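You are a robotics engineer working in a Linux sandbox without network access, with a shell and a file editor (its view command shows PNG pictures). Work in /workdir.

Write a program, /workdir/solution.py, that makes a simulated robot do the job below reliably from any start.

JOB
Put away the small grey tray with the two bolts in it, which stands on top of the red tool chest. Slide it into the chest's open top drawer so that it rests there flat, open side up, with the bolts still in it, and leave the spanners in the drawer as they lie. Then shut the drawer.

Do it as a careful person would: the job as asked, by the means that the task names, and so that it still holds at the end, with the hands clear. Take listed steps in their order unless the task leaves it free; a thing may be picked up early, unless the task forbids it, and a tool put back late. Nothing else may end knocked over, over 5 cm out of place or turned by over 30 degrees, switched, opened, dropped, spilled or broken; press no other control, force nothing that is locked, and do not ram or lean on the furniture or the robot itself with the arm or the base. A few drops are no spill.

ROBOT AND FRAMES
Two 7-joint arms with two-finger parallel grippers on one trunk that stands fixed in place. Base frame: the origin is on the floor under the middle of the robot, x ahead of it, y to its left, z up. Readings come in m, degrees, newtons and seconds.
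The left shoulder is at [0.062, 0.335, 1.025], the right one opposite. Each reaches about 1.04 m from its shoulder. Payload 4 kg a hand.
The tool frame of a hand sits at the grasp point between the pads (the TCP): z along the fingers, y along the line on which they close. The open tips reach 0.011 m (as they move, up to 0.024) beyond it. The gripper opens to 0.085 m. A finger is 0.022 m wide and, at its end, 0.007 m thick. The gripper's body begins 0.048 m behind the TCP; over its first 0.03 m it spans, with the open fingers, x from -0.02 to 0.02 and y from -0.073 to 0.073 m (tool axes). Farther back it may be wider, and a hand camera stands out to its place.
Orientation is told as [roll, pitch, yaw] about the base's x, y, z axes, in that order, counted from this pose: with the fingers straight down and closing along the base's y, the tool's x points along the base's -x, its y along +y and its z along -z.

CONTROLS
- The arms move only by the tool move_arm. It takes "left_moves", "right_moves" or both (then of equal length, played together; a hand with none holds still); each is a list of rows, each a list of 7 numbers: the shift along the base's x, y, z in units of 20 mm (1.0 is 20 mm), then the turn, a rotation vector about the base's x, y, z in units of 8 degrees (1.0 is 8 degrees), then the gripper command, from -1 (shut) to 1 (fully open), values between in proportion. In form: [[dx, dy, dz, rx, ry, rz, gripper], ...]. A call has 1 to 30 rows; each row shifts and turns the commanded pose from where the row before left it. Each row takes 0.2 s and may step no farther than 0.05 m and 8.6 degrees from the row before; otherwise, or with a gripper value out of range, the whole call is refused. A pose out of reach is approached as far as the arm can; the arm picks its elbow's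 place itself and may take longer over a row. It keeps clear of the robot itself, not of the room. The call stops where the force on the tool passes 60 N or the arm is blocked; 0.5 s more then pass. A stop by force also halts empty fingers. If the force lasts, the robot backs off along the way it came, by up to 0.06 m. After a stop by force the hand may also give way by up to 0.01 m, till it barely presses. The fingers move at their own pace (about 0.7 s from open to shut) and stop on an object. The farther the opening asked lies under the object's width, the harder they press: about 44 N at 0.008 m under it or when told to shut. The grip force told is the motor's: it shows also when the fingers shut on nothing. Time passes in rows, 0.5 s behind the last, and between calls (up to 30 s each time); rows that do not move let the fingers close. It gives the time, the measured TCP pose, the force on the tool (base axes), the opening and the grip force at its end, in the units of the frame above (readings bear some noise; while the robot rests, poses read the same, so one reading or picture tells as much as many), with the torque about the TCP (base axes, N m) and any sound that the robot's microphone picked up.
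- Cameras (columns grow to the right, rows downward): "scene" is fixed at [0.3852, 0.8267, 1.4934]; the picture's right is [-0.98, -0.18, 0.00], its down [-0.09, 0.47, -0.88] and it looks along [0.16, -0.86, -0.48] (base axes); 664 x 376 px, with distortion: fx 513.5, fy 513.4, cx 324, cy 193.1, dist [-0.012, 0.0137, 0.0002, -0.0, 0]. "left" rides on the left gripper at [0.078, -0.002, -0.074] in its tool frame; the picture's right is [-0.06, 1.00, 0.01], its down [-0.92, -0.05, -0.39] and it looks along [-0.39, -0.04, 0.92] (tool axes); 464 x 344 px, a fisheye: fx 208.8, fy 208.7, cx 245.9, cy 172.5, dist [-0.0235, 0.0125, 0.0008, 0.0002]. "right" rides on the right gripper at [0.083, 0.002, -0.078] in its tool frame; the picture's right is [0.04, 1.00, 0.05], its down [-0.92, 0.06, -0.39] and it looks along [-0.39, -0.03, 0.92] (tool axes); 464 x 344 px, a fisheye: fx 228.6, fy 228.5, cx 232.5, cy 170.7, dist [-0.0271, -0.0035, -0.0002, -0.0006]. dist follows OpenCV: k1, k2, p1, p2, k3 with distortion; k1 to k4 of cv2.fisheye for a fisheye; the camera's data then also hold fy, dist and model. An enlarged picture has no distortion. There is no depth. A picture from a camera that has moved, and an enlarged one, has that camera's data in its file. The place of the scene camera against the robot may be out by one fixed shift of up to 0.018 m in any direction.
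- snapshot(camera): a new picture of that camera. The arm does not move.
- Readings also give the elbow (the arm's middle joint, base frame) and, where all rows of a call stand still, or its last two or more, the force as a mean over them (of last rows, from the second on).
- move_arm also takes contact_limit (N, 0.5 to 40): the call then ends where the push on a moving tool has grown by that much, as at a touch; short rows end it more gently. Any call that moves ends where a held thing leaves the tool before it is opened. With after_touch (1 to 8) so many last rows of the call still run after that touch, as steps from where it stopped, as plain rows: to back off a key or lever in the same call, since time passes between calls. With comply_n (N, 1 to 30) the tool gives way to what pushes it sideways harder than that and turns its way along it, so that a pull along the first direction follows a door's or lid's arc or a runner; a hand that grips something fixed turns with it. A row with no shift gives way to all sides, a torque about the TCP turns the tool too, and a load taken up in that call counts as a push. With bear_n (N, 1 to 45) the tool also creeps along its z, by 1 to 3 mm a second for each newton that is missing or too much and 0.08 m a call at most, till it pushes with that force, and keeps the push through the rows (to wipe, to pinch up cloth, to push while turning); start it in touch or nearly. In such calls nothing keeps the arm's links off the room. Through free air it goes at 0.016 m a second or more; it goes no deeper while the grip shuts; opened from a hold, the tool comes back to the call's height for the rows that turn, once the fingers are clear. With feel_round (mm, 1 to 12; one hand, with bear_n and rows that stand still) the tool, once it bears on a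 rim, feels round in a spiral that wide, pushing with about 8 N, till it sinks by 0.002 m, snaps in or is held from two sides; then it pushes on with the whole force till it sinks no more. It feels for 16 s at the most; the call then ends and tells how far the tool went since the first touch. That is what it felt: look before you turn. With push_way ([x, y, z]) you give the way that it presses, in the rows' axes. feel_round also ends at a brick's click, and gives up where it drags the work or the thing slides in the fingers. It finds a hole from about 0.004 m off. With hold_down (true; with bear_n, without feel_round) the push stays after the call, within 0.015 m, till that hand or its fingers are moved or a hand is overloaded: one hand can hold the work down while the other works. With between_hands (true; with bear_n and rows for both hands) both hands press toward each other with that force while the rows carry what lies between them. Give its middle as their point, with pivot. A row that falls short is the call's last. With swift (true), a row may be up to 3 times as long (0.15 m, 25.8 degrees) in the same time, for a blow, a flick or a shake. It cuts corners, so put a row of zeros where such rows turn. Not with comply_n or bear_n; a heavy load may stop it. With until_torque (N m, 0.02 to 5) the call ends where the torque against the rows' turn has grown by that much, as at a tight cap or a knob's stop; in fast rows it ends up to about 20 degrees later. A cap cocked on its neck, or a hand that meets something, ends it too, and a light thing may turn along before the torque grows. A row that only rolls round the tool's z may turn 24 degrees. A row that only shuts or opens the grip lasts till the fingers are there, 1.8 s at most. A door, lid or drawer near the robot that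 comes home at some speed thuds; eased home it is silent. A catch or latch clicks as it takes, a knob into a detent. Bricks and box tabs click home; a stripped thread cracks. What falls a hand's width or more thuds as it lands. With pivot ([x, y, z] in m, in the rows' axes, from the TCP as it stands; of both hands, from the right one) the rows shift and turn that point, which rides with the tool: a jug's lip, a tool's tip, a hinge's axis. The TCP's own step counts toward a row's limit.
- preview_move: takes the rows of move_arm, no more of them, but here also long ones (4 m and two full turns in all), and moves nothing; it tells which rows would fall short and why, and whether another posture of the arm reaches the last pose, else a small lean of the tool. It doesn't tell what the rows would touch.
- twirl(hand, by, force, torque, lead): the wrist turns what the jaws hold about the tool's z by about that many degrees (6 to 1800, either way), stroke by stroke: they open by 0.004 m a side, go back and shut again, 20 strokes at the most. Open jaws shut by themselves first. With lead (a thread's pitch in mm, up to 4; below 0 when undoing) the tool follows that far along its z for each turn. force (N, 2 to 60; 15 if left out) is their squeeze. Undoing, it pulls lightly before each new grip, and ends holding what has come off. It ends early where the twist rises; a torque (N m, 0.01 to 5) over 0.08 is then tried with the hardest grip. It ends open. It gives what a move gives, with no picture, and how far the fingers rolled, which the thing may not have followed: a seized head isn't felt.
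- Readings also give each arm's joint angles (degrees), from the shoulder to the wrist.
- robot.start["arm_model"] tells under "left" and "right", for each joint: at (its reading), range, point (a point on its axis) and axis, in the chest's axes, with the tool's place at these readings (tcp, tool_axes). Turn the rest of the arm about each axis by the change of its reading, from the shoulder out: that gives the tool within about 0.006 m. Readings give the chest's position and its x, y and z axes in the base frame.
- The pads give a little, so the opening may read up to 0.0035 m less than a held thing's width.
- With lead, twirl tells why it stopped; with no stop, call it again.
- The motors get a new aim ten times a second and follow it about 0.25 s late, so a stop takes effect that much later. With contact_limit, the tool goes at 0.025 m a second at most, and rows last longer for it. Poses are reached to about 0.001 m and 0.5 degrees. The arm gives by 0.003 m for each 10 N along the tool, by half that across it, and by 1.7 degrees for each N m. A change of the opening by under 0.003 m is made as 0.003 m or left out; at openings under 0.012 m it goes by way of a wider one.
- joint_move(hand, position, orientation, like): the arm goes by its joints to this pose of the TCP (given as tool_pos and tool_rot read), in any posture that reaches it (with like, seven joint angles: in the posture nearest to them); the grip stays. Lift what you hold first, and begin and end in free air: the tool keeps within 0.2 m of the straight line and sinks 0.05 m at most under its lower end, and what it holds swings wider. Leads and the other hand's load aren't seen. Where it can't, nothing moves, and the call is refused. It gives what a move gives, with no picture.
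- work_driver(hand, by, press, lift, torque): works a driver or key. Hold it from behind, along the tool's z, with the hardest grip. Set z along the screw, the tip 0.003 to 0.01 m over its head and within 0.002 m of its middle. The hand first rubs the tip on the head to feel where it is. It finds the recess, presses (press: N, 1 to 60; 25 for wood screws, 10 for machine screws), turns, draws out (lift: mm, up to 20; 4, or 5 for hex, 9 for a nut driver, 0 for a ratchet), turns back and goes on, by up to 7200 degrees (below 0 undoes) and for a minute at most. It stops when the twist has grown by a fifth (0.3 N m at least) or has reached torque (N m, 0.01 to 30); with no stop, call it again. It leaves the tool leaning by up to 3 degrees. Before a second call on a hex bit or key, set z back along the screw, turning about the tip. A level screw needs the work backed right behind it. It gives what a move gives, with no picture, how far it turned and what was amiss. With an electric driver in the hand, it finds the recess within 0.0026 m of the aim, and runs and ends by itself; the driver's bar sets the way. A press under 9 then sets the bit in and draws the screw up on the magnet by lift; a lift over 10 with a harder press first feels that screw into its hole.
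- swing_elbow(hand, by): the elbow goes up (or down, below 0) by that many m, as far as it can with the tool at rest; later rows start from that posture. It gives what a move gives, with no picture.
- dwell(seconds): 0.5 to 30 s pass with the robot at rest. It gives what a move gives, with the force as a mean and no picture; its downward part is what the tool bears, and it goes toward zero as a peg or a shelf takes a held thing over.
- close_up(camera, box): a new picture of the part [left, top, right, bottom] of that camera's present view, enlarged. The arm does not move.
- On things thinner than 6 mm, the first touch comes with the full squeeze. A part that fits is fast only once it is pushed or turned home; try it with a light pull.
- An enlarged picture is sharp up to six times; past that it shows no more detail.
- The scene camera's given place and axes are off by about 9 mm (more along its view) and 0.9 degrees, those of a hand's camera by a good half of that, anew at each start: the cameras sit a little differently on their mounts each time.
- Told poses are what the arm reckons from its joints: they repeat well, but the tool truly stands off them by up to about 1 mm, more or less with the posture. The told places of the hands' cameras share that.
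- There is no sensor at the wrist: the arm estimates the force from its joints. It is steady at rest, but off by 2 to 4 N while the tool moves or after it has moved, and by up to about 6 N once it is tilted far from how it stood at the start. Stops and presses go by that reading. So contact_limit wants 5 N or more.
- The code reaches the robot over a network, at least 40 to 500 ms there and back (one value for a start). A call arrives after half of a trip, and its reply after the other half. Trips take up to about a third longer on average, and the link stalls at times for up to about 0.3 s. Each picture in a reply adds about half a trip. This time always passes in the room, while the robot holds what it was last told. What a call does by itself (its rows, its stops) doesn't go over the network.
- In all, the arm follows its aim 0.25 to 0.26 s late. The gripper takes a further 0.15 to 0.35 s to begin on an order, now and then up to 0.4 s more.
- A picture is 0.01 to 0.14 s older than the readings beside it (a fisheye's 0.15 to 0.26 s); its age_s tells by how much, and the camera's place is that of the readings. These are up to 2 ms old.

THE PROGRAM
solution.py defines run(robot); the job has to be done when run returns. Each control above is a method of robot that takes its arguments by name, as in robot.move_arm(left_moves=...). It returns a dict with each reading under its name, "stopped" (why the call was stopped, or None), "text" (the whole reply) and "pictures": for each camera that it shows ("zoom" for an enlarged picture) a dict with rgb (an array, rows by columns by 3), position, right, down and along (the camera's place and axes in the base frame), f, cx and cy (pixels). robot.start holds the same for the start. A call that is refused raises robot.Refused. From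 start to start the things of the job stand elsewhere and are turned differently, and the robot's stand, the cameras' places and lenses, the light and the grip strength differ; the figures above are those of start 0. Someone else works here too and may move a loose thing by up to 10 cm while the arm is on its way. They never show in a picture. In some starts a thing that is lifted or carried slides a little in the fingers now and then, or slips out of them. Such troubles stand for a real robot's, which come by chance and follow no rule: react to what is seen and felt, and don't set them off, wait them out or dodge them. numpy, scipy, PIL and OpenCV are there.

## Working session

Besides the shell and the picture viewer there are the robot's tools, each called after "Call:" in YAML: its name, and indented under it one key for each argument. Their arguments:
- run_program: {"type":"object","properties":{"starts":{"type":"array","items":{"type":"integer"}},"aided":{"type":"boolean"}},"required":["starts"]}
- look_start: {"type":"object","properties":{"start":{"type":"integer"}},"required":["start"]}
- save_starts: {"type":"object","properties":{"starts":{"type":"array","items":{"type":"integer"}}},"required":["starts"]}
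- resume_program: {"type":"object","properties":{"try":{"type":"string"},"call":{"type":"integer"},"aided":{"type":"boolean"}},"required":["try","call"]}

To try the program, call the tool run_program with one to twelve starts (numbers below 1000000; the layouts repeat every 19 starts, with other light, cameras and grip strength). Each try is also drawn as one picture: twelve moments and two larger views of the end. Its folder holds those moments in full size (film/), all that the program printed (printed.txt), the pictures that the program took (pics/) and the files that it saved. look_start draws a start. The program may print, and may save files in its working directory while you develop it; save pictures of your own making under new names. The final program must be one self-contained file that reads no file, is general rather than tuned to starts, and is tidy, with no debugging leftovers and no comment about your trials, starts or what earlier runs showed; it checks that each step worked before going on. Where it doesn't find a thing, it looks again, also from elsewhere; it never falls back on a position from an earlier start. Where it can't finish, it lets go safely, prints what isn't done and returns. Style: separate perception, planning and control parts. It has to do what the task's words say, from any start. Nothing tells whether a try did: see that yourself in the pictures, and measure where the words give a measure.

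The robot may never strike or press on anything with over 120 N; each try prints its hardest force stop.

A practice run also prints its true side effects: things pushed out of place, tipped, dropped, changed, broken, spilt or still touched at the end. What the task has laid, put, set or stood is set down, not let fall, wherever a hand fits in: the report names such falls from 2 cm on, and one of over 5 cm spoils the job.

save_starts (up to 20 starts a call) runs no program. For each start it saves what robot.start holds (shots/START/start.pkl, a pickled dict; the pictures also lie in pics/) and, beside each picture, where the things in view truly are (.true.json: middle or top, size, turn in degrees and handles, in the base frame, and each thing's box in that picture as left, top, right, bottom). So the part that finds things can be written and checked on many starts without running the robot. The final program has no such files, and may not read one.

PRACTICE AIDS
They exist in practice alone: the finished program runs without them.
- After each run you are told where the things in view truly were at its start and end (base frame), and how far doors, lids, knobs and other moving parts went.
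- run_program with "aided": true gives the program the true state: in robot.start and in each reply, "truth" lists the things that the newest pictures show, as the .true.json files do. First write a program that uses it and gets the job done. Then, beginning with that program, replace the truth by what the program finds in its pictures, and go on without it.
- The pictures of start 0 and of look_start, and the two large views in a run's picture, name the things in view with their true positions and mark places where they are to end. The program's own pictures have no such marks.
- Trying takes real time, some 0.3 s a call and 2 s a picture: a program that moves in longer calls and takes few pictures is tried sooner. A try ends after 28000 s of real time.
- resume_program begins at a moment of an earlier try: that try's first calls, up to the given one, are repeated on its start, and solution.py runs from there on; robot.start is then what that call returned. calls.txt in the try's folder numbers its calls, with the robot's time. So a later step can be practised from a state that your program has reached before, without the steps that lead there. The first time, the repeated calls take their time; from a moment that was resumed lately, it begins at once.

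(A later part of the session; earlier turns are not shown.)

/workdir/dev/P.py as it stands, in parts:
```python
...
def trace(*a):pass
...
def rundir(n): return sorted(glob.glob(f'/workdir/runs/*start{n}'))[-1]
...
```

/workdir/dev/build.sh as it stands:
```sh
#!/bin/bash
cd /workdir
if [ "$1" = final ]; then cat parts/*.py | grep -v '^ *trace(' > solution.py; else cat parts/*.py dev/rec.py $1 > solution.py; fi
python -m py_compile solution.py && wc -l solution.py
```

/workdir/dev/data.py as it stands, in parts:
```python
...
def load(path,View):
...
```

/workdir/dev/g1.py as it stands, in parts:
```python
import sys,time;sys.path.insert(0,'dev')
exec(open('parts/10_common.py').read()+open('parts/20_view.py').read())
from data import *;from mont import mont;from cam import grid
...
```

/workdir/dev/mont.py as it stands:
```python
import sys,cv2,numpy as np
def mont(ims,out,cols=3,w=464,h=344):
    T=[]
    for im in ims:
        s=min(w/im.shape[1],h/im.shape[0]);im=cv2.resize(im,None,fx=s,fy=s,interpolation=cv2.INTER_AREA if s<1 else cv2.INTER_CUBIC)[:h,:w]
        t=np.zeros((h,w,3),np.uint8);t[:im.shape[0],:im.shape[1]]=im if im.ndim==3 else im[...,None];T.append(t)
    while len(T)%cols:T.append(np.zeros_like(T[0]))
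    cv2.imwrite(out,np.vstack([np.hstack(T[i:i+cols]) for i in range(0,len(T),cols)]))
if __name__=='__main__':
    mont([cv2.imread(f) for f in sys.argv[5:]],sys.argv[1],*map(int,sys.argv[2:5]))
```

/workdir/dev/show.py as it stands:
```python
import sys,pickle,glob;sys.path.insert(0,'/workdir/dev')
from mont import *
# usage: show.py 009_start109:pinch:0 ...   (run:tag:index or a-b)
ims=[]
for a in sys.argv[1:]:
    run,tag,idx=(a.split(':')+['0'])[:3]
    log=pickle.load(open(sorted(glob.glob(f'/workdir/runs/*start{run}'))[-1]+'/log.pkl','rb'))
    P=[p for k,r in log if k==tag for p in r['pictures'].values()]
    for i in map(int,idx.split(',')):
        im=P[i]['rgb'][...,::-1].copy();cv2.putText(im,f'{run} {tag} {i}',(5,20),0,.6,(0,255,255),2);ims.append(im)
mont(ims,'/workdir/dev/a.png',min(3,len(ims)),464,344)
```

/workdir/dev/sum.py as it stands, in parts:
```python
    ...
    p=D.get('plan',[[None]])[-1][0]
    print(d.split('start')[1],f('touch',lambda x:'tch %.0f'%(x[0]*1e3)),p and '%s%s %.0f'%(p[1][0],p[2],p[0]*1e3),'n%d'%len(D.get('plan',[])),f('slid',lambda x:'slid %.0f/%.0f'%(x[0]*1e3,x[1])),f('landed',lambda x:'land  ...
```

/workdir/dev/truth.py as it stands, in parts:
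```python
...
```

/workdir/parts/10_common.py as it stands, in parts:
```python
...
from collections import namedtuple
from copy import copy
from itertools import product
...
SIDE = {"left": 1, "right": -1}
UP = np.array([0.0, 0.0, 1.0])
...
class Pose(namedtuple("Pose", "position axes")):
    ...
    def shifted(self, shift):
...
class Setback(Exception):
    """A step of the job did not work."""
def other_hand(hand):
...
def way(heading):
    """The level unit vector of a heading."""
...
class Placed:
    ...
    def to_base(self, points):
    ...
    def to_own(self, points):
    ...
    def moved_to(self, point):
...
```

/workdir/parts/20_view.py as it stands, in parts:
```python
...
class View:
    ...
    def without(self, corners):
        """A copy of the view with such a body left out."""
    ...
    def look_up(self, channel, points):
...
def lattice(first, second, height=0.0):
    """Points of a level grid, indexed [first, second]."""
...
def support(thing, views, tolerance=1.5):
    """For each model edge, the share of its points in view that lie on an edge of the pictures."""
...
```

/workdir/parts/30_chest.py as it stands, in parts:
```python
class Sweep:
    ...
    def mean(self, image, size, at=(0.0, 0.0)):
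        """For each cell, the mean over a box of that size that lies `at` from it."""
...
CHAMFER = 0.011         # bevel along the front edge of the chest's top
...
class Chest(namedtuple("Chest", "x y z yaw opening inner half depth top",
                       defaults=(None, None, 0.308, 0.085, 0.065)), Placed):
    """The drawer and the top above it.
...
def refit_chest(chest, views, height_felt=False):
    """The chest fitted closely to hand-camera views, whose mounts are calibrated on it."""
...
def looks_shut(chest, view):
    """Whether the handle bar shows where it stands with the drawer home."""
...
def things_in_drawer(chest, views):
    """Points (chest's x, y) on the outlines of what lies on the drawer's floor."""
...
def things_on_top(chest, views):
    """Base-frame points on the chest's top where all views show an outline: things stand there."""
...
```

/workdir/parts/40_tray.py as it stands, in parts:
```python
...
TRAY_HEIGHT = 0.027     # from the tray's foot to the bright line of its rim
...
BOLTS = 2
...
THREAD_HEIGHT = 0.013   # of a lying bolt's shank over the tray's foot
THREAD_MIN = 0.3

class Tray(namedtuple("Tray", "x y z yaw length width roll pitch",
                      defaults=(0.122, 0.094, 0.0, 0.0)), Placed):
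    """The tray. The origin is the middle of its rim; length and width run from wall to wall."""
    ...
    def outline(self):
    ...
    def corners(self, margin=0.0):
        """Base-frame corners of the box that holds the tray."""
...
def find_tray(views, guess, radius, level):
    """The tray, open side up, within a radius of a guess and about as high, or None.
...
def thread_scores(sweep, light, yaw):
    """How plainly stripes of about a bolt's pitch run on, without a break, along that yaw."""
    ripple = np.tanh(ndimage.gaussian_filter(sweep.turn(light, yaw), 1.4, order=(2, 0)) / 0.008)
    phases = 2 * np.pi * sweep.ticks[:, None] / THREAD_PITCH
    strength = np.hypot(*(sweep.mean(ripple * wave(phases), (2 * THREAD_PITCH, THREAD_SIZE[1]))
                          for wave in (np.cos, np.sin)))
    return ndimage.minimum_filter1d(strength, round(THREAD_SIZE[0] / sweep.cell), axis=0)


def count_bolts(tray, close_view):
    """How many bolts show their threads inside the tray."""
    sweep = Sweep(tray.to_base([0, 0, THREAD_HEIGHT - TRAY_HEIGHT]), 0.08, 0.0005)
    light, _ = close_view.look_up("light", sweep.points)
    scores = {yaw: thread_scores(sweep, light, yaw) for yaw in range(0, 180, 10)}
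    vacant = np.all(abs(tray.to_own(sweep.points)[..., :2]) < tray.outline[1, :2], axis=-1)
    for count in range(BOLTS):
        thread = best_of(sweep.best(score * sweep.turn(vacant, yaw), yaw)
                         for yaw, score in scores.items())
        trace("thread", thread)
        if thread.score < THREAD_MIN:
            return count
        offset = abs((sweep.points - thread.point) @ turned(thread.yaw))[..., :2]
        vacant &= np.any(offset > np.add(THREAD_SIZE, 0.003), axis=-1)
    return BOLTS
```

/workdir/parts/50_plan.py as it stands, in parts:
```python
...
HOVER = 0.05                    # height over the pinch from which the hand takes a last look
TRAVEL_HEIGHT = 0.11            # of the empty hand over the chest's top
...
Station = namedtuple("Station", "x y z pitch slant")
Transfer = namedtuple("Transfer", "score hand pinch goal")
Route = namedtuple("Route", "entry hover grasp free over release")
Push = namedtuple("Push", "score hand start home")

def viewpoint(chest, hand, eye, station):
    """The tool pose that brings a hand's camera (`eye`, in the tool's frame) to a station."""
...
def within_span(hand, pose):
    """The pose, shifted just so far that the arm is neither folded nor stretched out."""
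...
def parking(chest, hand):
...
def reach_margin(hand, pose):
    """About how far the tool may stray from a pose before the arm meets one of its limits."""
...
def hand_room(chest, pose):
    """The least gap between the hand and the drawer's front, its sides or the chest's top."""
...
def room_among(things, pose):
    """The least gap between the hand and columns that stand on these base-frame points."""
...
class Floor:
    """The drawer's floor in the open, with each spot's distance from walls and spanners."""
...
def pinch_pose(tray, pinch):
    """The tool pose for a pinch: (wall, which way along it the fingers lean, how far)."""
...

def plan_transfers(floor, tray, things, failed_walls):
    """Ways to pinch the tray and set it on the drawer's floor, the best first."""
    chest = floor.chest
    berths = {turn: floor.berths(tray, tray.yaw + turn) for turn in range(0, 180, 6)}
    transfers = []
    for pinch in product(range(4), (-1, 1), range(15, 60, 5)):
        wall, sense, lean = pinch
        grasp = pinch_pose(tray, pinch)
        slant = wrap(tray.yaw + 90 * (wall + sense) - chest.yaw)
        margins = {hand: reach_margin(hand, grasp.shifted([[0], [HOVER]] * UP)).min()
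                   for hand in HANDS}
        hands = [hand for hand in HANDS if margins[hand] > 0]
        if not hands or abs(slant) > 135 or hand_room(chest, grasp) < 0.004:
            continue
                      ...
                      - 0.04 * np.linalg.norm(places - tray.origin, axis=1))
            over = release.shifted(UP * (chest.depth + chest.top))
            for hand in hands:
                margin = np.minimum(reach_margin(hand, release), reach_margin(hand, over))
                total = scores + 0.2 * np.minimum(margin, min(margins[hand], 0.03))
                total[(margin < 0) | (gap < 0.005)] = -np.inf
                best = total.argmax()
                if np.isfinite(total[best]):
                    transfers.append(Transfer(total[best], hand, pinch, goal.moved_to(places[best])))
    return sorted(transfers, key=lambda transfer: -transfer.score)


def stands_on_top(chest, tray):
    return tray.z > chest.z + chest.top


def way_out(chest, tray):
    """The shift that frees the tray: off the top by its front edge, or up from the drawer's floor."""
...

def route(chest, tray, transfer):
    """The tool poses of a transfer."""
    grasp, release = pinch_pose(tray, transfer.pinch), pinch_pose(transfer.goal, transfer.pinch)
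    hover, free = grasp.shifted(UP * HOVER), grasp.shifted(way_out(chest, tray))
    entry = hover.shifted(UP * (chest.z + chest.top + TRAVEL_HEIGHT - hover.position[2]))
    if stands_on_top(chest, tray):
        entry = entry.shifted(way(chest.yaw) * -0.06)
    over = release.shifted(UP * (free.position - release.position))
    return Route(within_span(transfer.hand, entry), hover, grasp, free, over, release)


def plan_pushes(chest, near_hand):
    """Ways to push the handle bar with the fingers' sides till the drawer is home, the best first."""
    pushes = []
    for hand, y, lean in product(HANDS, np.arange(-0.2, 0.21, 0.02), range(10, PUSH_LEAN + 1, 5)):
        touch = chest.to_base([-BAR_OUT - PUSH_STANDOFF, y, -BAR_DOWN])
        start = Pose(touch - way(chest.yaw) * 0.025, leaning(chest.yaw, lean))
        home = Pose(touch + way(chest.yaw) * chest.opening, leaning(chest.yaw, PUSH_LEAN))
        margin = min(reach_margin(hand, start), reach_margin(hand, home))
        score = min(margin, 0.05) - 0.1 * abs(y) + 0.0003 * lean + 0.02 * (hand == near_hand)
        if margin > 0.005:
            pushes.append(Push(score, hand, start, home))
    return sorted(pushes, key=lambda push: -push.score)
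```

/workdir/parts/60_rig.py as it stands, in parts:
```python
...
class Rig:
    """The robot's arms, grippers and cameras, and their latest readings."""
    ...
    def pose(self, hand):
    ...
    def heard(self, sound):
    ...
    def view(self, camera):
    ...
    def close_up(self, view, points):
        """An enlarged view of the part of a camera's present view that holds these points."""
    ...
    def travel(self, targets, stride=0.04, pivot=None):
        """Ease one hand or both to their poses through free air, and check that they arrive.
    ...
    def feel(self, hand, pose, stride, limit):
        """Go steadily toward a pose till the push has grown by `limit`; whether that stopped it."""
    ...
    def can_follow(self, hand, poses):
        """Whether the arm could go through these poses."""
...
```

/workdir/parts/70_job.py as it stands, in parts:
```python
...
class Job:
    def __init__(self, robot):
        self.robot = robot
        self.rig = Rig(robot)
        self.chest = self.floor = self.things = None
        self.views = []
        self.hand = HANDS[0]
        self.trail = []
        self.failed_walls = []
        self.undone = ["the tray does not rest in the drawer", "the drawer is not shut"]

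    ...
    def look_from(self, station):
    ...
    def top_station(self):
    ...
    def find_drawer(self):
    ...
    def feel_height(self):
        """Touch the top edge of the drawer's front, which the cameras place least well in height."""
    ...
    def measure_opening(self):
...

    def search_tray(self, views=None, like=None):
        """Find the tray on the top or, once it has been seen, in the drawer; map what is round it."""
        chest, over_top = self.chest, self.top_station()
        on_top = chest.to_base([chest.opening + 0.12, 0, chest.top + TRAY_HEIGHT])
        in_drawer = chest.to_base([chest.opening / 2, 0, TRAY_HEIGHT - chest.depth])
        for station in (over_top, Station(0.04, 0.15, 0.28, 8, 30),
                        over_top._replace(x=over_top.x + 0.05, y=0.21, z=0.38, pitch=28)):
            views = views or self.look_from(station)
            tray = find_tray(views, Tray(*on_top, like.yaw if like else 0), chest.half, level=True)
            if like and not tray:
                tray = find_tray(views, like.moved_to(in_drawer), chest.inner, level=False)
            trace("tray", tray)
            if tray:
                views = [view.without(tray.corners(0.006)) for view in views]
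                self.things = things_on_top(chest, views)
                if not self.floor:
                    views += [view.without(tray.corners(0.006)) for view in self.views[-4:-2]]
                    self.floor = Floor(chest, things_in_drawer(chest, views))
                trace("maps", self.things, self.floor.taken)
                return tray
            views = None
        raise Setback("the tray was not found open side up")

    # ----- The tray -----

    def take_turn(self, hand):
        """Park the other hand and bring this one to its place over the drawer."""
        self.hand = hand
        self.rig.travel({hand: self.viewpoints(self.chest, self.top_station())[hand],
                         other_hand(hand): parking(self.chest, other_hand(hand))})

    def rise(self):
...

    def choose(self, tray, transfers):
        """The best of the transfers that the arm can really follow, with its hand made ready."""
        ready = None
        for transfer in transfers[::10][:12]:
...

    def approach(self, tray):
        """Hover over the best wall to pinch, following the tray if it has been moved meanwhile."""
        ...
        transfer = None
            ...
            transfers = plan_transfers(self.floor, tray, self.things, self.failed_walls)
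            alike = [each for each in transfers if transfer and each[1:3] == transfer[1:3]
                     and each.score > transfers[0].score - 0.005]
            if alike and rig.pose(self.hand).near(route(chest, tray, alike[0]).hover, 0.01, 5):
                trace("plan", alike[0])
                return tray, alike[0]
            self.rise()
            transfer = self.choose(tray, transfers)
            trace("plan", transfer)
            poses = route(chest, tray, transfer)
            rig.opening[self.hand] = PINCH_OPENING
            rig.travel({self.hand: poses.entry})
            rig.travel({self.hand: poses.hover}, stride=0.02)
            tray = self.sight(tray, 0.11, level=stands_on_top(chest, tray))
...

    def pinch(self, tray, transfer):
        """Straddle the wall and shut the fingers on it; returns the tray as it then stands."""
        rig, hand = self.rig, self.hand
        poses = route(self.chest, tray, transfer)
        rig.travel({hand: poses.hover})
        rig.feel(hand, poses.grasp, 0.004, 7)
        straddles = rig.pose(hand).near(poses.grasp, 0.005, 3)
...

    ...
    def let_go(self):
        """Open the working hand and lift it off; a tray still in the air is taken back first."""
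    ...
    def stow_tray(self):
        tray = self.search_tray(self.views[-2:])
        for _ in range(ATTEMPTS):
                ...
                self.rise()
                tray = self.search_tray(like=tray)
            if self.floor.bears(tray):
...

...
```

```bash
cd /workdir && python - <<'E'
p='parts/40_tray.py';s=open(p).read()
s=s.replace('/ 0.008)','/ 0.006)').replace('THREAD_MIN = 0.3','THREAD_MIN = 0.28')
open(p,'w').write(s)
p='parts/70_job.py';s=open(p).read()
a=s.index('    def count_bolts')
s=s[:a]+'''    def bolts_show(self, tray):
        """Whether both bolts can be seen in the tray, from any of a few places above it."""
        rig, hand = self.rig, self.hand
        x, y, _ = self.chest.to_own(tray.origin)
        for back, aside in ((0.05, 0), (0.08, 0.04), (0.06, -0.04)):
            station = Station(x - back, y * SIDE[hand] + aside, 0.2, 3, 35)
            rig.travel({hand: viewpoint(self.chest, hand, rig.eye[hand], station),
                        other_hand(hand): parking(self.chest, other_hand(hand))})
            if count_bolts(tray, rig.close_up(rig.view(hand), tray.corners(0.003))) == BOLTS:
                return True
        return False

    # ----- The drawer -----

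    def push_home(self, push):
        """Ease the drawer in, press it into its catch and back off; whether it then is shut."""
        rig, hand, inward = self.rig, self.hand, way(self.chest.yaw)
        above, start, home = push.route
        rig.opening[hand] = 0
        rig.travel({hand: above})
        rig.travel({hand: start}, stride=0.02)
        rig.feel(hand, home.shifted(inward * -0.02), 0.01, 40)
        for limit in (20, 40):
            stopped = rig.feel(hand, home.shifted(inward * 0.02), 0.0015, limit)
            trace("pushed", stopped, (home.position - rig.pose(hand).position) @ inward, rig.heard("click"))
            if rig.heard("click"):
                break
        end = rig.pose(hand)
        rig.feel(hand, end.shifted(inward * -0.03), 0.005, 40)
        rig.travel({hand: within_span(hand, end.shifted(UP * 0.1 - inward * 0.14))})
        short = (home.position - end.position) @ inward
        return stopped and short < 0.005 and looks_shut(self.chest, rig.view(hand))

    def shut_drawer(self):
        for _ in range(3):
            if self.push_home(self.choose(plan_pushes(self.chest, self.hand), "push the drawer in")):
                return
            self.rise()
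        raise Setback("the drawer does not stay home")

    # ----- The whole -----

    def give_up(self):
        """Set down whatever is held and get the hand clear, as far as that still works."""
        if self.floor:
            with suppress(Setback, self.robot.Refused):
                self.let_go()
                self.rise()

    def run(self):
        undone = ["putting the tray in the drawer", "seeing both bolts in it", "shutting the drawer"]
        try:
            self.find_drawer()
            self.feel_height()
            self.measure_opening()
            tray = self.stow_tray()
            del undone[0]
            with suppress(Setback):
                if self.bolts_show(tray):
                    del undone[0]
            self.shut_drawer()
            del undone[-1]
        except (Setback, self.robot.Refused) as trouble:
            print(f"Stopped, since {trouble}.")
            self.give_up()
        print(f"Not done: {', '.join(undone)}." if undone else
              "The tray rests in the drawer with both bolts, and the drawer is shut.")


def run(robot):
    Job(robot).run()
'''
a=s.index('    def choose');b=s.index('    def approach')
s=s[:a]+'''    def choose(self, plans, purpose):
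        """A good plan that the arm can really follow, with its hand made ready.

        Plans of neighbouring rank differ little, so only every tenth is tried.
        """
        ready = None
        for plan in plans[:120:10]:
            if plan.hand != ready:
                self.take_turn(plan.hand)
                ready = plan.hand
            if self.rig.can_follow(plan.hand, plan.route):
                return plan
        raise Setback(f"no hand can {purpose}")

'''+s[b:]
s=s.replace('''each[1:3] == transfer[1:3]
                     and each''','''each.hand == transfer.hand
                     and each.pinch == transfer.pinch and each''')
s=s.replace("route(chest, tray, alike[0]).hover","alike[0].route.hover").replace('''self.choose(tray, transfers)
            trace("plan", transfer)
            poses = route(chest, tray, transfer)
''','''self.choose(transfers, "take the tray to a bare part of the drawer")
            trace("plan", transfer[:4])
''').replace("poses.entry","transfer.route.entry").replace("{self.hand: poses.hover}","{self.hand: transfer.route.hover}").replace('trace("plan", alike[0])','trace("plan", alike[0][:4])')
s=s.replace('''        rig, hand = self.rig, self.hand
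        poses = route(self.chest, tray, transfer)
''','''        rig, hand, route = self.rig, self.hand, transfer.route
''').replace('poses.hover','route.hover').replace('poses.grasp','route.grasp')
a=s.index('    def search_tray');b=s.index('    # ----- The tray')
s=s[:a]+'''    def map_surroundings(self, tray, views):
        """Note what else stands on the top and lies in the drawer."""
        views = [view.without(tray.corners(0.008)) for view in views]
        self.things = things_on_top(self.chest, views[-2:])
        self.outlines.append(things_in_drawer(self.chest, views))
        self.floor = Floor(self.chest, np.vstack(self.outlines))
        trace("maps", self.things, self.floor.taken)

    def search_tray(self, views=(), last_seen=None):
        """Find the tray on the top or, once it has been handled, in the drawer."""
        chest, over_top = self.chest, self.top_station()
        guess = (last_seen or Tray(0, 0, 0, 0))._replace(roll=0.0, pitch=0.0)
        on_top = guess.moved_to(chest.to_base([chest.opening + 0.08, 0, chest.top + TRAY_HEIGHT]))
        in_drawer = guess.moved_to(chest.to_base([chest.opening / 2, 0, TRAY_HEIGHT - chest.depth]))
        for station in (over_top, Station(0.04, 0.15, 0.28, 8, 30),
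                        over_top._replace(x=over_top.x + 0.05, y=0.21, z=0.38, pitch=28)):
            views = views or self.look_from(station)
            tray = find_tray(views[-2:], on_top, chest.half + 0.03, level=True)
            if last_seen and not tray:
                tray = find_tray(views[-2:], in_drawer, chest.inner, level=False)
            trace("tray", tray)
            if tray:
                self.map_surroundings(tray, views)
                return tray
            views = ()
        raise Setback("the tray was not found open side up")

'''+s[b:]
s=s.replace('self.search_tray(self.views[-2:])','self.search_tray(self.views[-4:])').replace('search_tray(like=tray)','search_tray(last_seen=tray)').replace('''        self.views = []
''','''        self.views = []
        self.outlines = []
''')
open(p,'w').write(s)

p='parts/10_common.py';s=open(p).read()
s=s.replace("from copy import","from contextlib import suppress\nfrom copy import");open(p,'w').write(s)

p='parts/50_plan.py';s=open(p).read()
a=s.index('def plan_transfers');b=s.index('def stands_on_top');c=s.index('def route(');d=s.index('def plan_pushes')
s=s[:a]+s[b:c]+'''def transfer_route(chest, hand, pinch, tray, goal):
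    """The tool poses that take the tray to its goal."""
    grasp, release = pinch_pose(tray, pinch), pinch_pose(goal, pinch)
    hover, free = grasp.shifted(UP * HOVER), grasp.shifted(way_out(chest, tray))
    entry = hover.shifted(UP * (chest.z + chest.top + TRAVEL_HEIGHT - hover.position[2]))
    if stands_on_top(chest, tray):
        entry = entry.shifted(way(chest.yaw) * -0.06)
    over = release.shifted(UP * (free.position - release.position))
    return Route(within_span(hand, entry), hover, grasp, free, over, release)


'''+s[a:b]+s[d:]
s=s.replace('''                    transfers.append(Transfer(total[best], hand, pinch, goal.moved_to(places[best])))
    return sorted(transfers, key=lambda transfer: -transfer.score)
''','''                    options.append((total[best], hand, pinch, goal.moved_to(places[best])))
    return [Transfer(score, hand, pinch, goal, transfer_route(chest, hand, pinch, tray, goal))
            for score, hand, pinch, goal in sorted(options, reverse=True)]
''').replace("    transfers = []\n","    options = []\n").replace('"score hand pinch goal"','"score hand pinch goal route"').replace('"score hand start home"','"score hand route"').replace('Push(score, hand, start, home)','Push(score, hand, (start.shifted(UP * 0.14), start, home))')
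open(p,'w').write(s)
E
cat > dev/inj.py <<'E'

# ---- dev: inject a drop ----
import zlib
_play0=Rig._play;_st={}
def _play(self,steps,**o):
    if not _st:
        g=np.random.default_rng(zlib.crc32(self.robot.start['pictures']['scene']['rgb'].tobytes()));_st.update(at=int(g.choice([1,1,1,2])),f=g.random(),n=0)
    if any(x.name=='carry' for x in _tb.extract_stack()):
        _st['n']+=1
        if _st['n']-1==_st['at']:
            h=next(iter(steps));k=max(1,int(_st['f']*len(steps[h])));print('Looking INJECT     drop',_st['at'],'%.2f'%_st['f'])
            _play0(self,{h:steps[h][:k]},**o);self.opening[h]=.02;_play0(self,{h:np.zeros((3,6))});self.opening[h]=0;_play0(self,{h:np.zeros((3,6))})
            self.reading['stopped']='the held thing left the tool';return self.reading['stopped']
    return _play0(self,steps,**o)
Rig._play=_play
E
sed -i "s/f('bolts',lambda x:'b'+','.join('%.2f'%b\[0\] for b in x\[0\])) if len(sys.argv)<3 else ''/f('thread',lambda x:'b%.2f'%x[0][0])/; s/'Trace','REFUS'/'Trace','REFUS','Not done'/" dev/sum.py; dev/build.sh dev/inj.py
```

```text
1371 solution.py
```

Call:
run_program:
  starts: [123,124,125,126,127,128]
  aided: true

```text
start 123: the program ran to its end; ended at 153 s after 63 calls; force stops 0; side effects: caliper bolt was pushed out of place; picture: runs/011_start123/film.png
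truly, at the start (base frame, m): bolt tray middle [0.752, -0.103, 0.966], turned 14.0 degrees; red chest first drawer inside top [0.548, -0.032, 0.801], turned -73.0 degrees; red chest first drawer middle [0.507, -0.045, 0.826], slid to 0.318 (shut 0.0, open 0.328); ratchet middle [0.732, 0.27, 0.968], turned -40.0 degrees; combination spanner middle [0.522, -0.04, 0.805], turned -72.0 degrees; combination spanner middle [0.475, -0.055, 0.804], turned -73.0 degrees; combination spanner middle [0.566, -0.027, 0.805], turned -74.0 degrees; combination spanner middle [0.439, -0.066, 0.804], turned -73.0 degrees; combination spanner middle [0.407, -0.076, 0.804], turned -73.0 degrees; combination spanner middle [0.626, -0.008, 0.805], turned -71.0 degrees; hex bolt middle [0.748, -0.086, 0.964], turned 116.0 degrees; hex bolt middle [0.757, -0.121, 0.964], turned 116.0 degrees
truly, at the end (base frame, m): bolt tray middle [0.854, -0.158, 0.815], turned 15.0 degrees; red chest first drawer middle [0.81, 0.05, 0.826], slid to -0.0 (shut 0.0, open 0.328); combination spanner middle [0.711, 0.019, 0.804], turned -73.0 degrees; combination spanner middle [0.743, 0.029, 0.804], turned -73.0 degrees; ratchet middle [0.677, 0.007, 0.717], turned -72.0 degrees; combination spanner middle [0.779, 0.04, 0.804], turned -73.0 degrees; ratchet middle [0.732, 0.27, 0.968], turned -40.0 degrees; red chest second drawer middle [0.766, 0.036, 0.726], slid to 0.0461 (shut 0.0, open 0.328); combination spanner middle [0.826, 0.054, 0.805], turned -72.0 degrees; hex bolt middle [0.85, -0.142, 0.813], turned 114.0 degrees; combination spanner middle [0.87, 0.068, 0.805], turned -74.0 degrees; hex bolt middle [0.854, -0.182, 0.813], turned -69.0 degrees
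truly, parts that move: red chest first drawer slides from 0 (shut) to 328 (open) mm: 318 at the start, -0 to 318 on the way, -0 at the end; red chest second drawer slides from 0 (shut) to 328 (open) mm: 46.1 at the start, 46.1 to 46.1 on the way, 46.1 at the end

start 124: the program ran to its end; ended at 123 s after 45 calls; force stops 0; side effects: none; picture: runs/011_start124/film.png
truly, at the start (base frame, m): bolt tray middle [0.776, -0.028, 0.978], turned 172.0 degrees; red chest first drawer inside top [0.632, 0.082, 0.812], turned -65.0 degrees; red chest first drawer middle [0.593, 0.064, 0.837], slid to 0.2331 (shut 0.0, open 0.328); combination spanner middle [0.498, 0.02, 0.815], turned -66.0 degrees; combination spanner middle [0.528, 0.034, 0.815], turned -65.0 degrees
truly, at the end (base frame, m): bolt tray middle [0.867, -0.031, 0.827], turned 172.0 degrees; red chest first drawer middle [0.804, 0.162, 0.837], slid to -0.0 (shut 0.0, open 0.328); ratchet middle [0.678, 0.102, 0.729], turned -65.0 degrees; ratchet middle [0.719, 0.259, 0.98], turned -85.0 degrees; combination spanner middle [0.774, 0.147, 0.815], turned -66.0 degrees; extension bar middle [0.723, 0.126, 0.722], turned -67.0 degrees; red chest second drawer middle [0.763, 0.142, 0.737], slid to 0.0461 (shut 0.0, open 0.328); hex bolt middle [0.864, -0.047, 0.824], turned -85.0 degrees; hex bolt middle [0.87, -0.011, 0.824], turned -86.0 degrees
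truly, parts that move: red chest first drawer slides from 0 (shut) to 328 (open) mm: 233.1 at the start, -0 to 233.1 on the way, -0 at the end; red chest second drawer slides from 0 (shut) to 328 (open) mm: 46.1 at the start, 46.1 to 46.1 on the way, 46.1 at the end

start 125: the program ran to its end; ended at 119 s after 45 calls; force stops 0; side effects: bolt tray was let fall 2 cm into its place; picture: runs/011_start125/film.png
truly, at the start (base frame, m): bolt tray middle [0.824, 0.057, 0.98], turned 48.0 degrees; red chest first drawer inside top [0.662, 0.12, 0.814], turned -64.0 degrees; red chest first drawer middle [0.623, 0.101, 0.839], slid to 0.2683 (shut 0.0, open 0.328); combination spanner middle [0.53, 0.054, 0.816], turned -64.0 degrees; combination spanner middle [0.56, 0.069, 0.817], turned -63.0 degrees
truly, at the end (base frame, m): bolt tray middle [0.986, 0.038, 0.829], turned 24.0 degrees; red chest first drawer middle [0.863, 0.221, 0.839], slid to -0.0 (shut 0.0, open 0.328); ratchet middle [0.737, 0.323, 0.981], turned -62.0 degrees; combination spanner middle [0.879, 0.228, 0.817], turned -63.0 degrees; red chest second drawer middle [0.863, 0.221, 0.739], slid to 0.0 (shut 0.0, open 0.328); combination spanner middle [0.92, 0.248, 0.818], turned -65.0 degrees; hex bolt middle [0.98, 0.055, 0.826], turned 126.0 degrees
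truly, parts that move: red chest first drawer slides from 0 (shut) to 328 (open) mm: 268.3 at the start, -0 to 268.3 on the way, -0 at the end; red chest second drawer slides from 0 (shut) to 328 (open) mm: 0 at the start, 0 to 0 on the way, 0 at the end

start 126: the program ran to its end; ended at 156 s after 63 calls; force stops 0; side effects: none; picture: runs/011_start126/film.png
truly, at the start (base frame, m): bolt tray middle [0.757, -0.035, 0.972], turned -42.0 degrees; red chest first drawer inside top [0.545, 0.008, 0.807], turned -70.0 degrees; red chest first drawer middle [0.504, -0.007, 0.831], slid to 0.3176 (shut 0.0, open 0.328); combination spanner middle [0.406, -0.043, 0.809], turned -71.0 degrees; combination spanner middle [0.438, -0.032, 0.809], turned -70.0 degrees; combination spanner middle [0.473, -0.019, 0.809], turned -70.0 degrees; ratchet middle [0.696, 0.276, 0.974], turned -78.0 degrees; combination spanner middle [0.52, -0.002, 0.81], turned -69.0 degrees; combination spanner middle [0.562, 0.014, 0.81], turned -71.0 degrees
truly, at the end (base frame, m): bolt tray middle [0.887, -0.1, 0.821], turned -158.0 degrees; red chest first drawer middle [0.802, 0.102, 0.831], slid to -0.0 (shut 0.0, open 0.328); combination spanner middle [0.705, 0.066, 0.809], turned -71.0 degrees; combination spanner middle [0.736, 0.078, 0.809], turned -70.0 degrees; combination spanner middle [0.772, 0.091, 0.809], turned -70.0 degrees; ratchet middle [0.696, 0.276, 0.974], turned -78.0 degrees; combination spanner middle [0.818, 0.108, 0.81], turned -69.0 degrees; screwdriver middle [0.672, 0.051, 0.618], turned -68.0 degrees; red chest second drawer middle [0.802, 0.102, 0.731], slid to 0.0 (shut 0.0, open 0.328); combination spanner middle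 [0.861, 0.123, 0.81], turned -71.0 degrees; hex bolt middle [0.88, -0.083, 0.818], turned -56.0 degrees
truly, parts that move: red chest first drawer slides from 0 (shut) to 328 (open) mm: 317.6 at the start, -0 to 317.6 on the way, -0 at the end; red chest second drawer slides from 0 (shut) to 328 (open) mm: 0 at the start, 0 to 0 on the way, 0 at the end

start 127: the program ran to its end; ended at 255 s after 97 calls; force stops 0; side effects: bolt tray was dropped, not set down; bolt tray was let fall 14 cm into its place; picture: runs/011_start127/film.png
truly, at the start (base frame, m): bolt tray middle [0.797, -0.076, 0.982], turned 9.0 degrees; red chest first drawer inside top [0.666, 0.02, 0.817], turned -70.0 degrees; red chest first drawer middle [0.625, 0.006, 0.841], slid to 0.2341 (shut 0.0, open 0.328)
truly, at the end (base frame, m): bolt tray middle [0.668, -0.131, 0.836], turned 6.0 degrees; red chest first drawer inside top [0.666, 0.02, 0.817], turned -70.0 degrees; red chest first drawer middle [0.625, 0.006, 0.841], slid to 0.2341 (shut 0.0, open 0.328); hex bolt middle [0.667, -0.114, 0.835], turned 105.0 degrees; hex bolt middle [0.671, -0.149, 0.832], turned 115.0 degrees; ratchet middle [0.745, 0.227, 0.984], turned -47.0 degrees; combination spanner middle [0.558, -0.018, 0.819], turned -70.0 degrees; combination spanner middle [0.594, -0.006, 0.82], turned -71.0 degrees; combination spanner middle [0.527, -0.03, 0.819], turned -71.0 degrees; combination spanner middle [0.64, 0.011, 0.82], turned -70.0 degrees; combination spanner middle [0.683, 0.026, 0.82], turned -71.0 degrees; combination spanner middle [0.742, 0.047, 0.821], turned -69.0 degrees; rag tub middle [1.009, -0.012, 1.053], turned -64.0 degrees
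truly, parts that move: red chest first drawer slides from 0 (shut) to 328 (open) mm: 234.1 at the start, 234.1 to 234.1 on the way, 234.1 at the end

start 128: the program ran to its end; ended at 125 s after 46 calls; force stops 0; side effects: bolt tray was dropped, not set down; bolt tray was let fall 5 cm into its place; picture: runs/011_start128/film.png
truly, at the start (base frame, m): bolt tray middle [0.855, -0.154, 0.972], turned -51.0 degrees; red chest first drawer inside top [0.707, -0.028, 0.807], turned -75.0 degrees; red chest first drawer middle [0.665, -0.039, 0.831], slid to 0.2278 (shut 0.0, open 0.328); ratchet middle [0.809, 0.186, 0.974], turned -67.0 degrees; combination spanner middle [0.564, -0.066, 0.809], turned -76.0 degrees; combination spanner middle [0.596, -0.058, 0.809], turned -75.0 degrees; combination spanner middle [0.633, -0.048, 0.81], turned -76.0 degrees; combination spanner middle [0.68, -0.035, 0.81], turned -75.0 degrees
truly, at the end (base frame, m): bolt tray middle [0.921, -0.173, 0.821], turned -99.0 degrees; red chest first drawer middle [0.885, 0.02, 0.831], slid to -0.0 (shut 0.0, open 0.328); combination spanner middle [0.784, -0.007, 0.809], turned -76.0 degrees; combination spanner middle [0.817, 0.002, 0.809], turned -75.0 degrees; combination spanner middle [0.853, 0.011, 0.81], turned -76.0 degrees; ratchet middle [0.809, 0.186, 0.974], turned -67.0 degrees; combination spanner middle [0.901, 0.024, 0.81], turned -75.0 degrees; hex bolt middle [0.909, -0.195, 0.819], turned -2.0 degrees; red chest second drawer middle [0.885, 0.02, 0.731], slid to 0.0 (shut 0.0, open 0.328); combination spanner middle [0.945, 0.036, 0.81], turned -76.0 degrees; hex bolt middle [0.944, -0.197, 0.819], turned 2.0 degrees
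truly, parts that move: red chest first drawer slides from 0 (shut) to 328 (open) mm: 227.8 at the start, -0 to 227.8 on the way, -0 at the end; red chest second drawer slides from 0 (shut) to 328 (open) mm: 0 at the start, 0 to 0 on the way, 0 at the end
```

```bash
cd /workdir && python dev/sum.py 011
```

```text
123 tch 4 r(1, -1, 15) 46 n4 slid 2/0 slid 0/0 land -0.1 b0.52 b0.46 push -0.9c  ['    drop 1 0.22', 'since a move was stopped: the held thing left the tool.']
124 tch 6 l(1, -1, 35) 28 n2 slid 0/0  b0.52 b0.52 push -1.2c  ['    drop 2 0.86', 'since a move was stopped: the held thing left the tool.']
125 tch -3 l(2, 1, 35) 35 n2 slid 2/1  b0.52 b0.52 push -1.3c  ['    drop 2 0.91', 'since a move was stopped: the held thing left the tool.']
126 tch 3 r(2, -1, 15) 42 n4 slid 2/0 slid 0/0 land -3.9 b0.52 b0.52 push -2.4c  ['    drop 1 0.32', 'since a move was stopped: the held thing left the tool.']
127 tch -1 l(0, 1, 50) -22 n8      ['    drop 1 0.39', 'since a move was stopped: the held thing left the tool.', 'since the tray is not where it was expected.', 'since the tray is not where it was expected.', 'since the tray is not where it was expected.', 'since the tray is not where it was expected.', 'since the tray is not where it was expected.', 'the tray could not be set down flat in the drawer.', 'ng the tray in the drawer, seeing both bolts in it, shutting']
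128 tch -1 r(2, -1, 35) 21 n2 slid 5/2  b0.52 b0.52 push -0.9c  ['    drop 2 0.65', 'since a move was stopped: the held thing left the tool.']
```

```bash
cd /workdir && grep -e '# tray' -e '# support' -e '# plan' runs/011_start127/out.txt | sed -n 6,14p | cut -c1-150; python - <<'E'
import pickle
log=pickle.load(open('runs/011_start127/log.pkl','rb'))
print([t for k,r in log for t in r.get('truth',[]) if t['name']=='bolt tray'][-1])
E
python dev/show.py 127:search_tray:0,1 127:approach:1
```

```text
# support (1.0000 1.0000 1.0000 0.2963) 0.0000
# support (0.0139 0.6910 0.6910 0.3918) -0.0007
# tray (0.9399 0.3554 0.9971 -72.2 0.1225 0.0930 -0.0000 -0.0000)
# plan (-0.0203 left (0 1 50) (0.5231 0.1797 0.8484 -30.2 0.1225 0.0930 0.0000 0.0000))
# support (0.2572 0.4111 0.4111 0.4204) -0.0011
# support (0.0347 0.6840 0.7083 0.2715) -0.0001
# tray (0.9390 0.3545 0.9971 -72.9 0.1226 0.0933 -0.0000 -0.0000)
# plan (-0.0215 left (0 1 50) (0.5231 0.1797 0.8484 -24.9 0.1226 0.0933 0.0000 0.0000))
# support (0.0000 0.4028 0.4028 0.0000) -0.0001
{'name': 'bolt tray', 'centre': [0.668, -0.131, 0.836], 'size': [0.125, 0.095, 0.03], 'yaw': 6.0, 'tilt': 5, 'foot_top_z': [0.817, 0.856]}
```

View /workdir/dev/a.png

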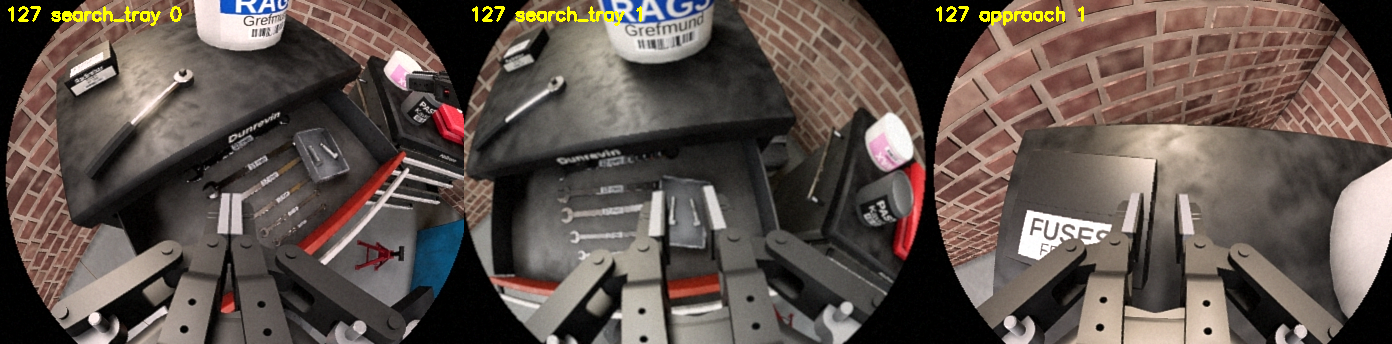

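```bash
cd /workdir && grep -h '# support' runs/01[01]_*/out.txt | python -c "
import sys,re,numpy as np
v=sorted(max(map(float,re.search(r'\((.*)\)',l).group(1).split())) for l in sys.stdin);print(np.round(v[:40],2),len(v))"
cat > dev/t9.py <<'E'
from P import *
from truth import truth
rng=np.random.default_rng(0)
for n in list(range(111,129)):
    log=pickle.load(open(rundir(n)+'/log.pkl','rb'));D={}
    for k,r in log:
        if k[0]=='#':D.setdefault(k[1:],[]).append(r['data'])
    c=Chest(*D['chest'][-1][0]);t0=Tray(*D['tray'][0][0]);things,taken=D['maps'][0];fl=Floor(c,c.to_own(taken)[:,:2])
    p=plan_transfers(fl,t0,things,[])[0]
    res=[]
    while len(res)<12:
        d=way(rng.uniform(0,360))*rng.uniform(.04,.1);t=t0.moved_to(t0.origin+d)._replace(yaw=t0.yaw+rng.uniform(-40,40))
        if c.to_own(t.origin)[0]<c.opening+.03 or np.all(abs(t.to_own(things)[:,:2])<t.outline[1,:2]-.005,axis=1).sum()>10:continue
        q=plan_transfers(fl,t,things,[]);res.append('%.0f/%.0f'%(q[0].score*1e3,1e3*room_among(things,q[0].route.grasp)) if q else 'NONE(%.2f)'%t.x)
    print(n,p.hand[0],'hand %.0f things %.0f reach %.0f|'%(hand_room(c,p.route.release)*1e3,room_among(things,p.route.grasp)*1e3,1e3*min(reach_margin(p.hand,x) for x in p.route)),*res)
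E
cd dev; time python t9.py
```

```text
[0.24 0.31 0.34 0.4  0.41 0.42 0.44 0.44 0.48 0.49 0.59 0.69 0.69 0.71
 0.73 0.75 0.89 0.9  0.93 0.94 0.94 0.94 0.95 0.96 0.96 0.97 0.98 0.98
 0.98 0.98 0.98 0.98 0.98 0.98 1.   1.   1.   1.   1.   1.  ] 127
111 l hand 28 things 28 reach 29| 27/28 32/28 26/28 31/28 25/28 22/28 28/28 21/14 29/28 31/28 32/28 28/28
112 r hand 28 things 28 reach 46| 3/-16 17/14 37/28 31/28 29/25 16/11 7/-1 38/28 7/-10 19/2 5/2 28/28
113 r hand 34 things 28 reach 49| 30/28 34/28 33/28 34/28 32/27 29/28 33/28 31/28 33/28 33/28 33/28 24/20
114 r hand 32 things 28 reach 25| 33/28 33/28 31/28 32/28 27/28 31/28 29/28 31/28 31/28 26/28 32/28 29/28
115 l hand 25 things 28 reach 135| 32/27 30/27 27/28 29/28 32/28 23/28 28/28 28/28 35/28 32/28 31/28 26/28
116 r hand 26 things 28 reach 35| 21/28 24/28 22/28 27/28 24/28 30/28 27/28 26/28 24/28 27/28 26/28 24/28
117 r hand 74 things 28 reach 34| 29/28 29/28 31/28 24/28 28/28 30/28 20/21 27/28 30/28 32/28 26/28 30/28
118 l hand 26 things 28 reach 35| 9/-2 30/28 23/28 24/24 30/28 35/28 9/-2 24/16 22/28 2/-12 32/28 32/24
119 r hand 29 things 28 reach 33| 32/28 30/28 26/28 30/28 31/28 33/28 30/28 32/28 32/28 31/28 34/28 30/28
120 l hand 30 things 28 reach 25| 27/28 33/28 18/28 27/28 26/28 27/28 34/28 26/28 27/28 29/28 30/28 29/28
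121 r hand 26 things 28 reach 30| 30/28 23/28 25/28 26/28 23/28 27/28 18/28 23/28 30/28 25/28 28/28 27/28
122 l hand 31 things 28 reach 42| 32/28 28/28 31/28 38/28 33/28 39/28 38/28 34/27 28/28 37/28 33/28 28/28
123 r hand 60 things 28 reach 26| 36/28 35/28 39/28 28/28 40/28 35/28 34/27 32/28 35/28 30/26 33/26 37/28
124 l hand 22 things 25 reach 48| 20/28 22/26 16/21 18/16 22/28 25/26 25/27 21/-4 2/-17 18/15 17/13 22/19
125 l hand 32 things 28 reach 43| 32/28 18/28 28/28 31/25 28/28 30/28 35/28 22/28 31/24 34/28 21/28 33/28
126 r hand 32 things 28 reach 45| 29/28 34/28 32/28 30/28 33/28 28/28 33/28 33/28 32/28 30/28 31/28 33/28
127 r hand 28 things 28 reach 22| 25/28 28/28 30/28 31/28 25/28 26/28 32/28 25/28 20/9 23/28 28/28 34/28
128 r hand 20 things 28 reach 39| 21/28 23/28 18/28 24/28 23/28 21/28 19/28 17/28 19/28 19/28 22/28 23/28
real	1m23.827s
user	1m22.156s
sys	0m1.448s
```

```bash
cd /workdir/dev && cat > t10.py <<'E'
from P import *
ims=[]
for n in map(int,sys.argv[1:]):
    V,M,log=load(rundir(n),View);D={}
    for k,r in log:
        if k[0]=='#':D.setdefault(k[1:],[]).append(r['data'])
    chest=Chest(*D['chest'][-1][0]);vs=hand(V['start']+V['find_drawer']);refit_chest(chest,vs+V['measure_opening'],True)
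    out=[]
    for views in (V['find_drawer'],V['measure_opening']):
        openings = np.arange(0.03, 0.45, 0.001);across = np.linspace(-chest.half, chest.half, 120);steps = []
        for view, back in product(views, (0.0, CHAMFER)):
            light, clear = view.look_up("light", chest.to_base(lattice(openings + back, across, chest.top - CHAMFER + back)))
            steps.append(np.clip(np.median(ndimage.gaussian_filter(light, 2.0, order=(1, 0)) * clear, axis=1), -0.05, 0.05))
        sc = np.minimum(np.mean(steps[0::2], axis=0), np.mean(steps[1::2], axis=0));near=abs(openings-chest.opening)<.008
        out+=['%.0f/%.0f'%(sc[near].max()*1e3,sc[~near].max()*1e3)]
    sh=support(chest,vs+V['measure_opening'],2)
    print(n,*out,*['%.2f'%sh.get(k,-1) for k in('bar','outer',('end',1),('end',-1),'bevel','mat')],end=' | ' if n%2 else '\n')
    things,taken=D['maps'][0];v=V['measure_opening'][1];c=chest
    us=np.arange(0,.64,.003);vv=np.arange(-.32,.32,.003);G=lattice(us,vv,-c.depth).copy();G[us>c.opening+.0,:,2]=c.top
    L,_=v.look_up('light',c.to_base(G));im=cv2.cvtColor(np.clip((L-2.6)/2.8*200,0,255).astype(np.uint8),8)
    for Q,ch in((c.to_own(taken),2),(c.to_own(things),1)): im[np.clip((Q[:,0]/.003).round().astype(int),0,len(us)-1),((Q[:,1]+.32)/.003).round().astype(int),ch]=255
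    g=Tray(*D['plan'][1][0][3]);q=c.to_own(g.to_base(g.outline));cv2.polylines(im,[np.int32(np.c_[(q[:,1]+.32)/.003,q[:,0]/.003])],True,(255,255,0))
    im=im[::-1,::-1].copy();cv2.putText(im,str(n),(0,12),0,.45,(0,255,255));ims.append(im)
mont(ims,'a.png',6,214,214)
E
python t10.py $(seq 105 128)
```

```text
105 39/2 39/16 1.00 0.91 1.00 1.00 0.84 0.66 | 106 39/7 41/6 1.00 0.91 1.00 1.00 0.87 0.66
107 48/7 44/3 1.00 0.92 1.00 1.00 0.93 0.85 | 108 45/1 47/29 0.99 0.88 1.00 1.00 0.87 0.88
109 37/3 33/8 1.00 0.77 1.00 1.00 1.00 0.63 | 110 40/4 38/9 1.00 0.94 1.00 1.00 0.91 0.74
111 30/8 31/5 0.97 0.91 1.00 1.00 0.91 0.62 | 112 25/24 28/26 0.55 0.72 0.46 0.21 0.60 0.60
113 41/2 43/4 1.00 0.95 1.00 1.00 0.92 0.78 | 114 26/5 18/4 0.99 0.93 1.00 1.00 0.91 0.51
115 44/3 41/4 1.00 0.87 1.00 1.00 0.88 0.77 | 116 39/4 42/17 0.99 0.90 1.00 1.00 0.85 0.73
117 37/5 42/9 1.00 0.94 1.00 1.00 0.90 0.76 | 118 41/7 41/20 1.00 0.93 1.00 1.00 0.90 0.78
119 46/5 46/2 1.00 0.88 1.00 1.00 0.86 0.79 | 120 39/3 41/6 1.00 0.98 1.00 1.00 0.92 0.66
121 37/3 41/5 1.00 0.90 1.00 1.00 0.94 0.68 | 122 50/4 50/5 0.98 0.91 1.00 1.00 0.86 0.82
123 30/4 21/8 0.92 0.97 1.00 1.00 0.89 0.61 | 124 35/2 31/25 0.99 0.93 1.00 1.00 0.91 0.68
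125 26/15 31/10 0.78 0.82 0.72 0.96 0.54 0.75 | 126 46/5 50/3 1.00 0.99 1.00 1.00 0.96 0.82
127 38/5 38/24 1.00 0.94 1.00 1.00 0.90 0.73 | 128 45/3 40/4 1.00 0.87 1.00 1.00 0.98 0.72
```

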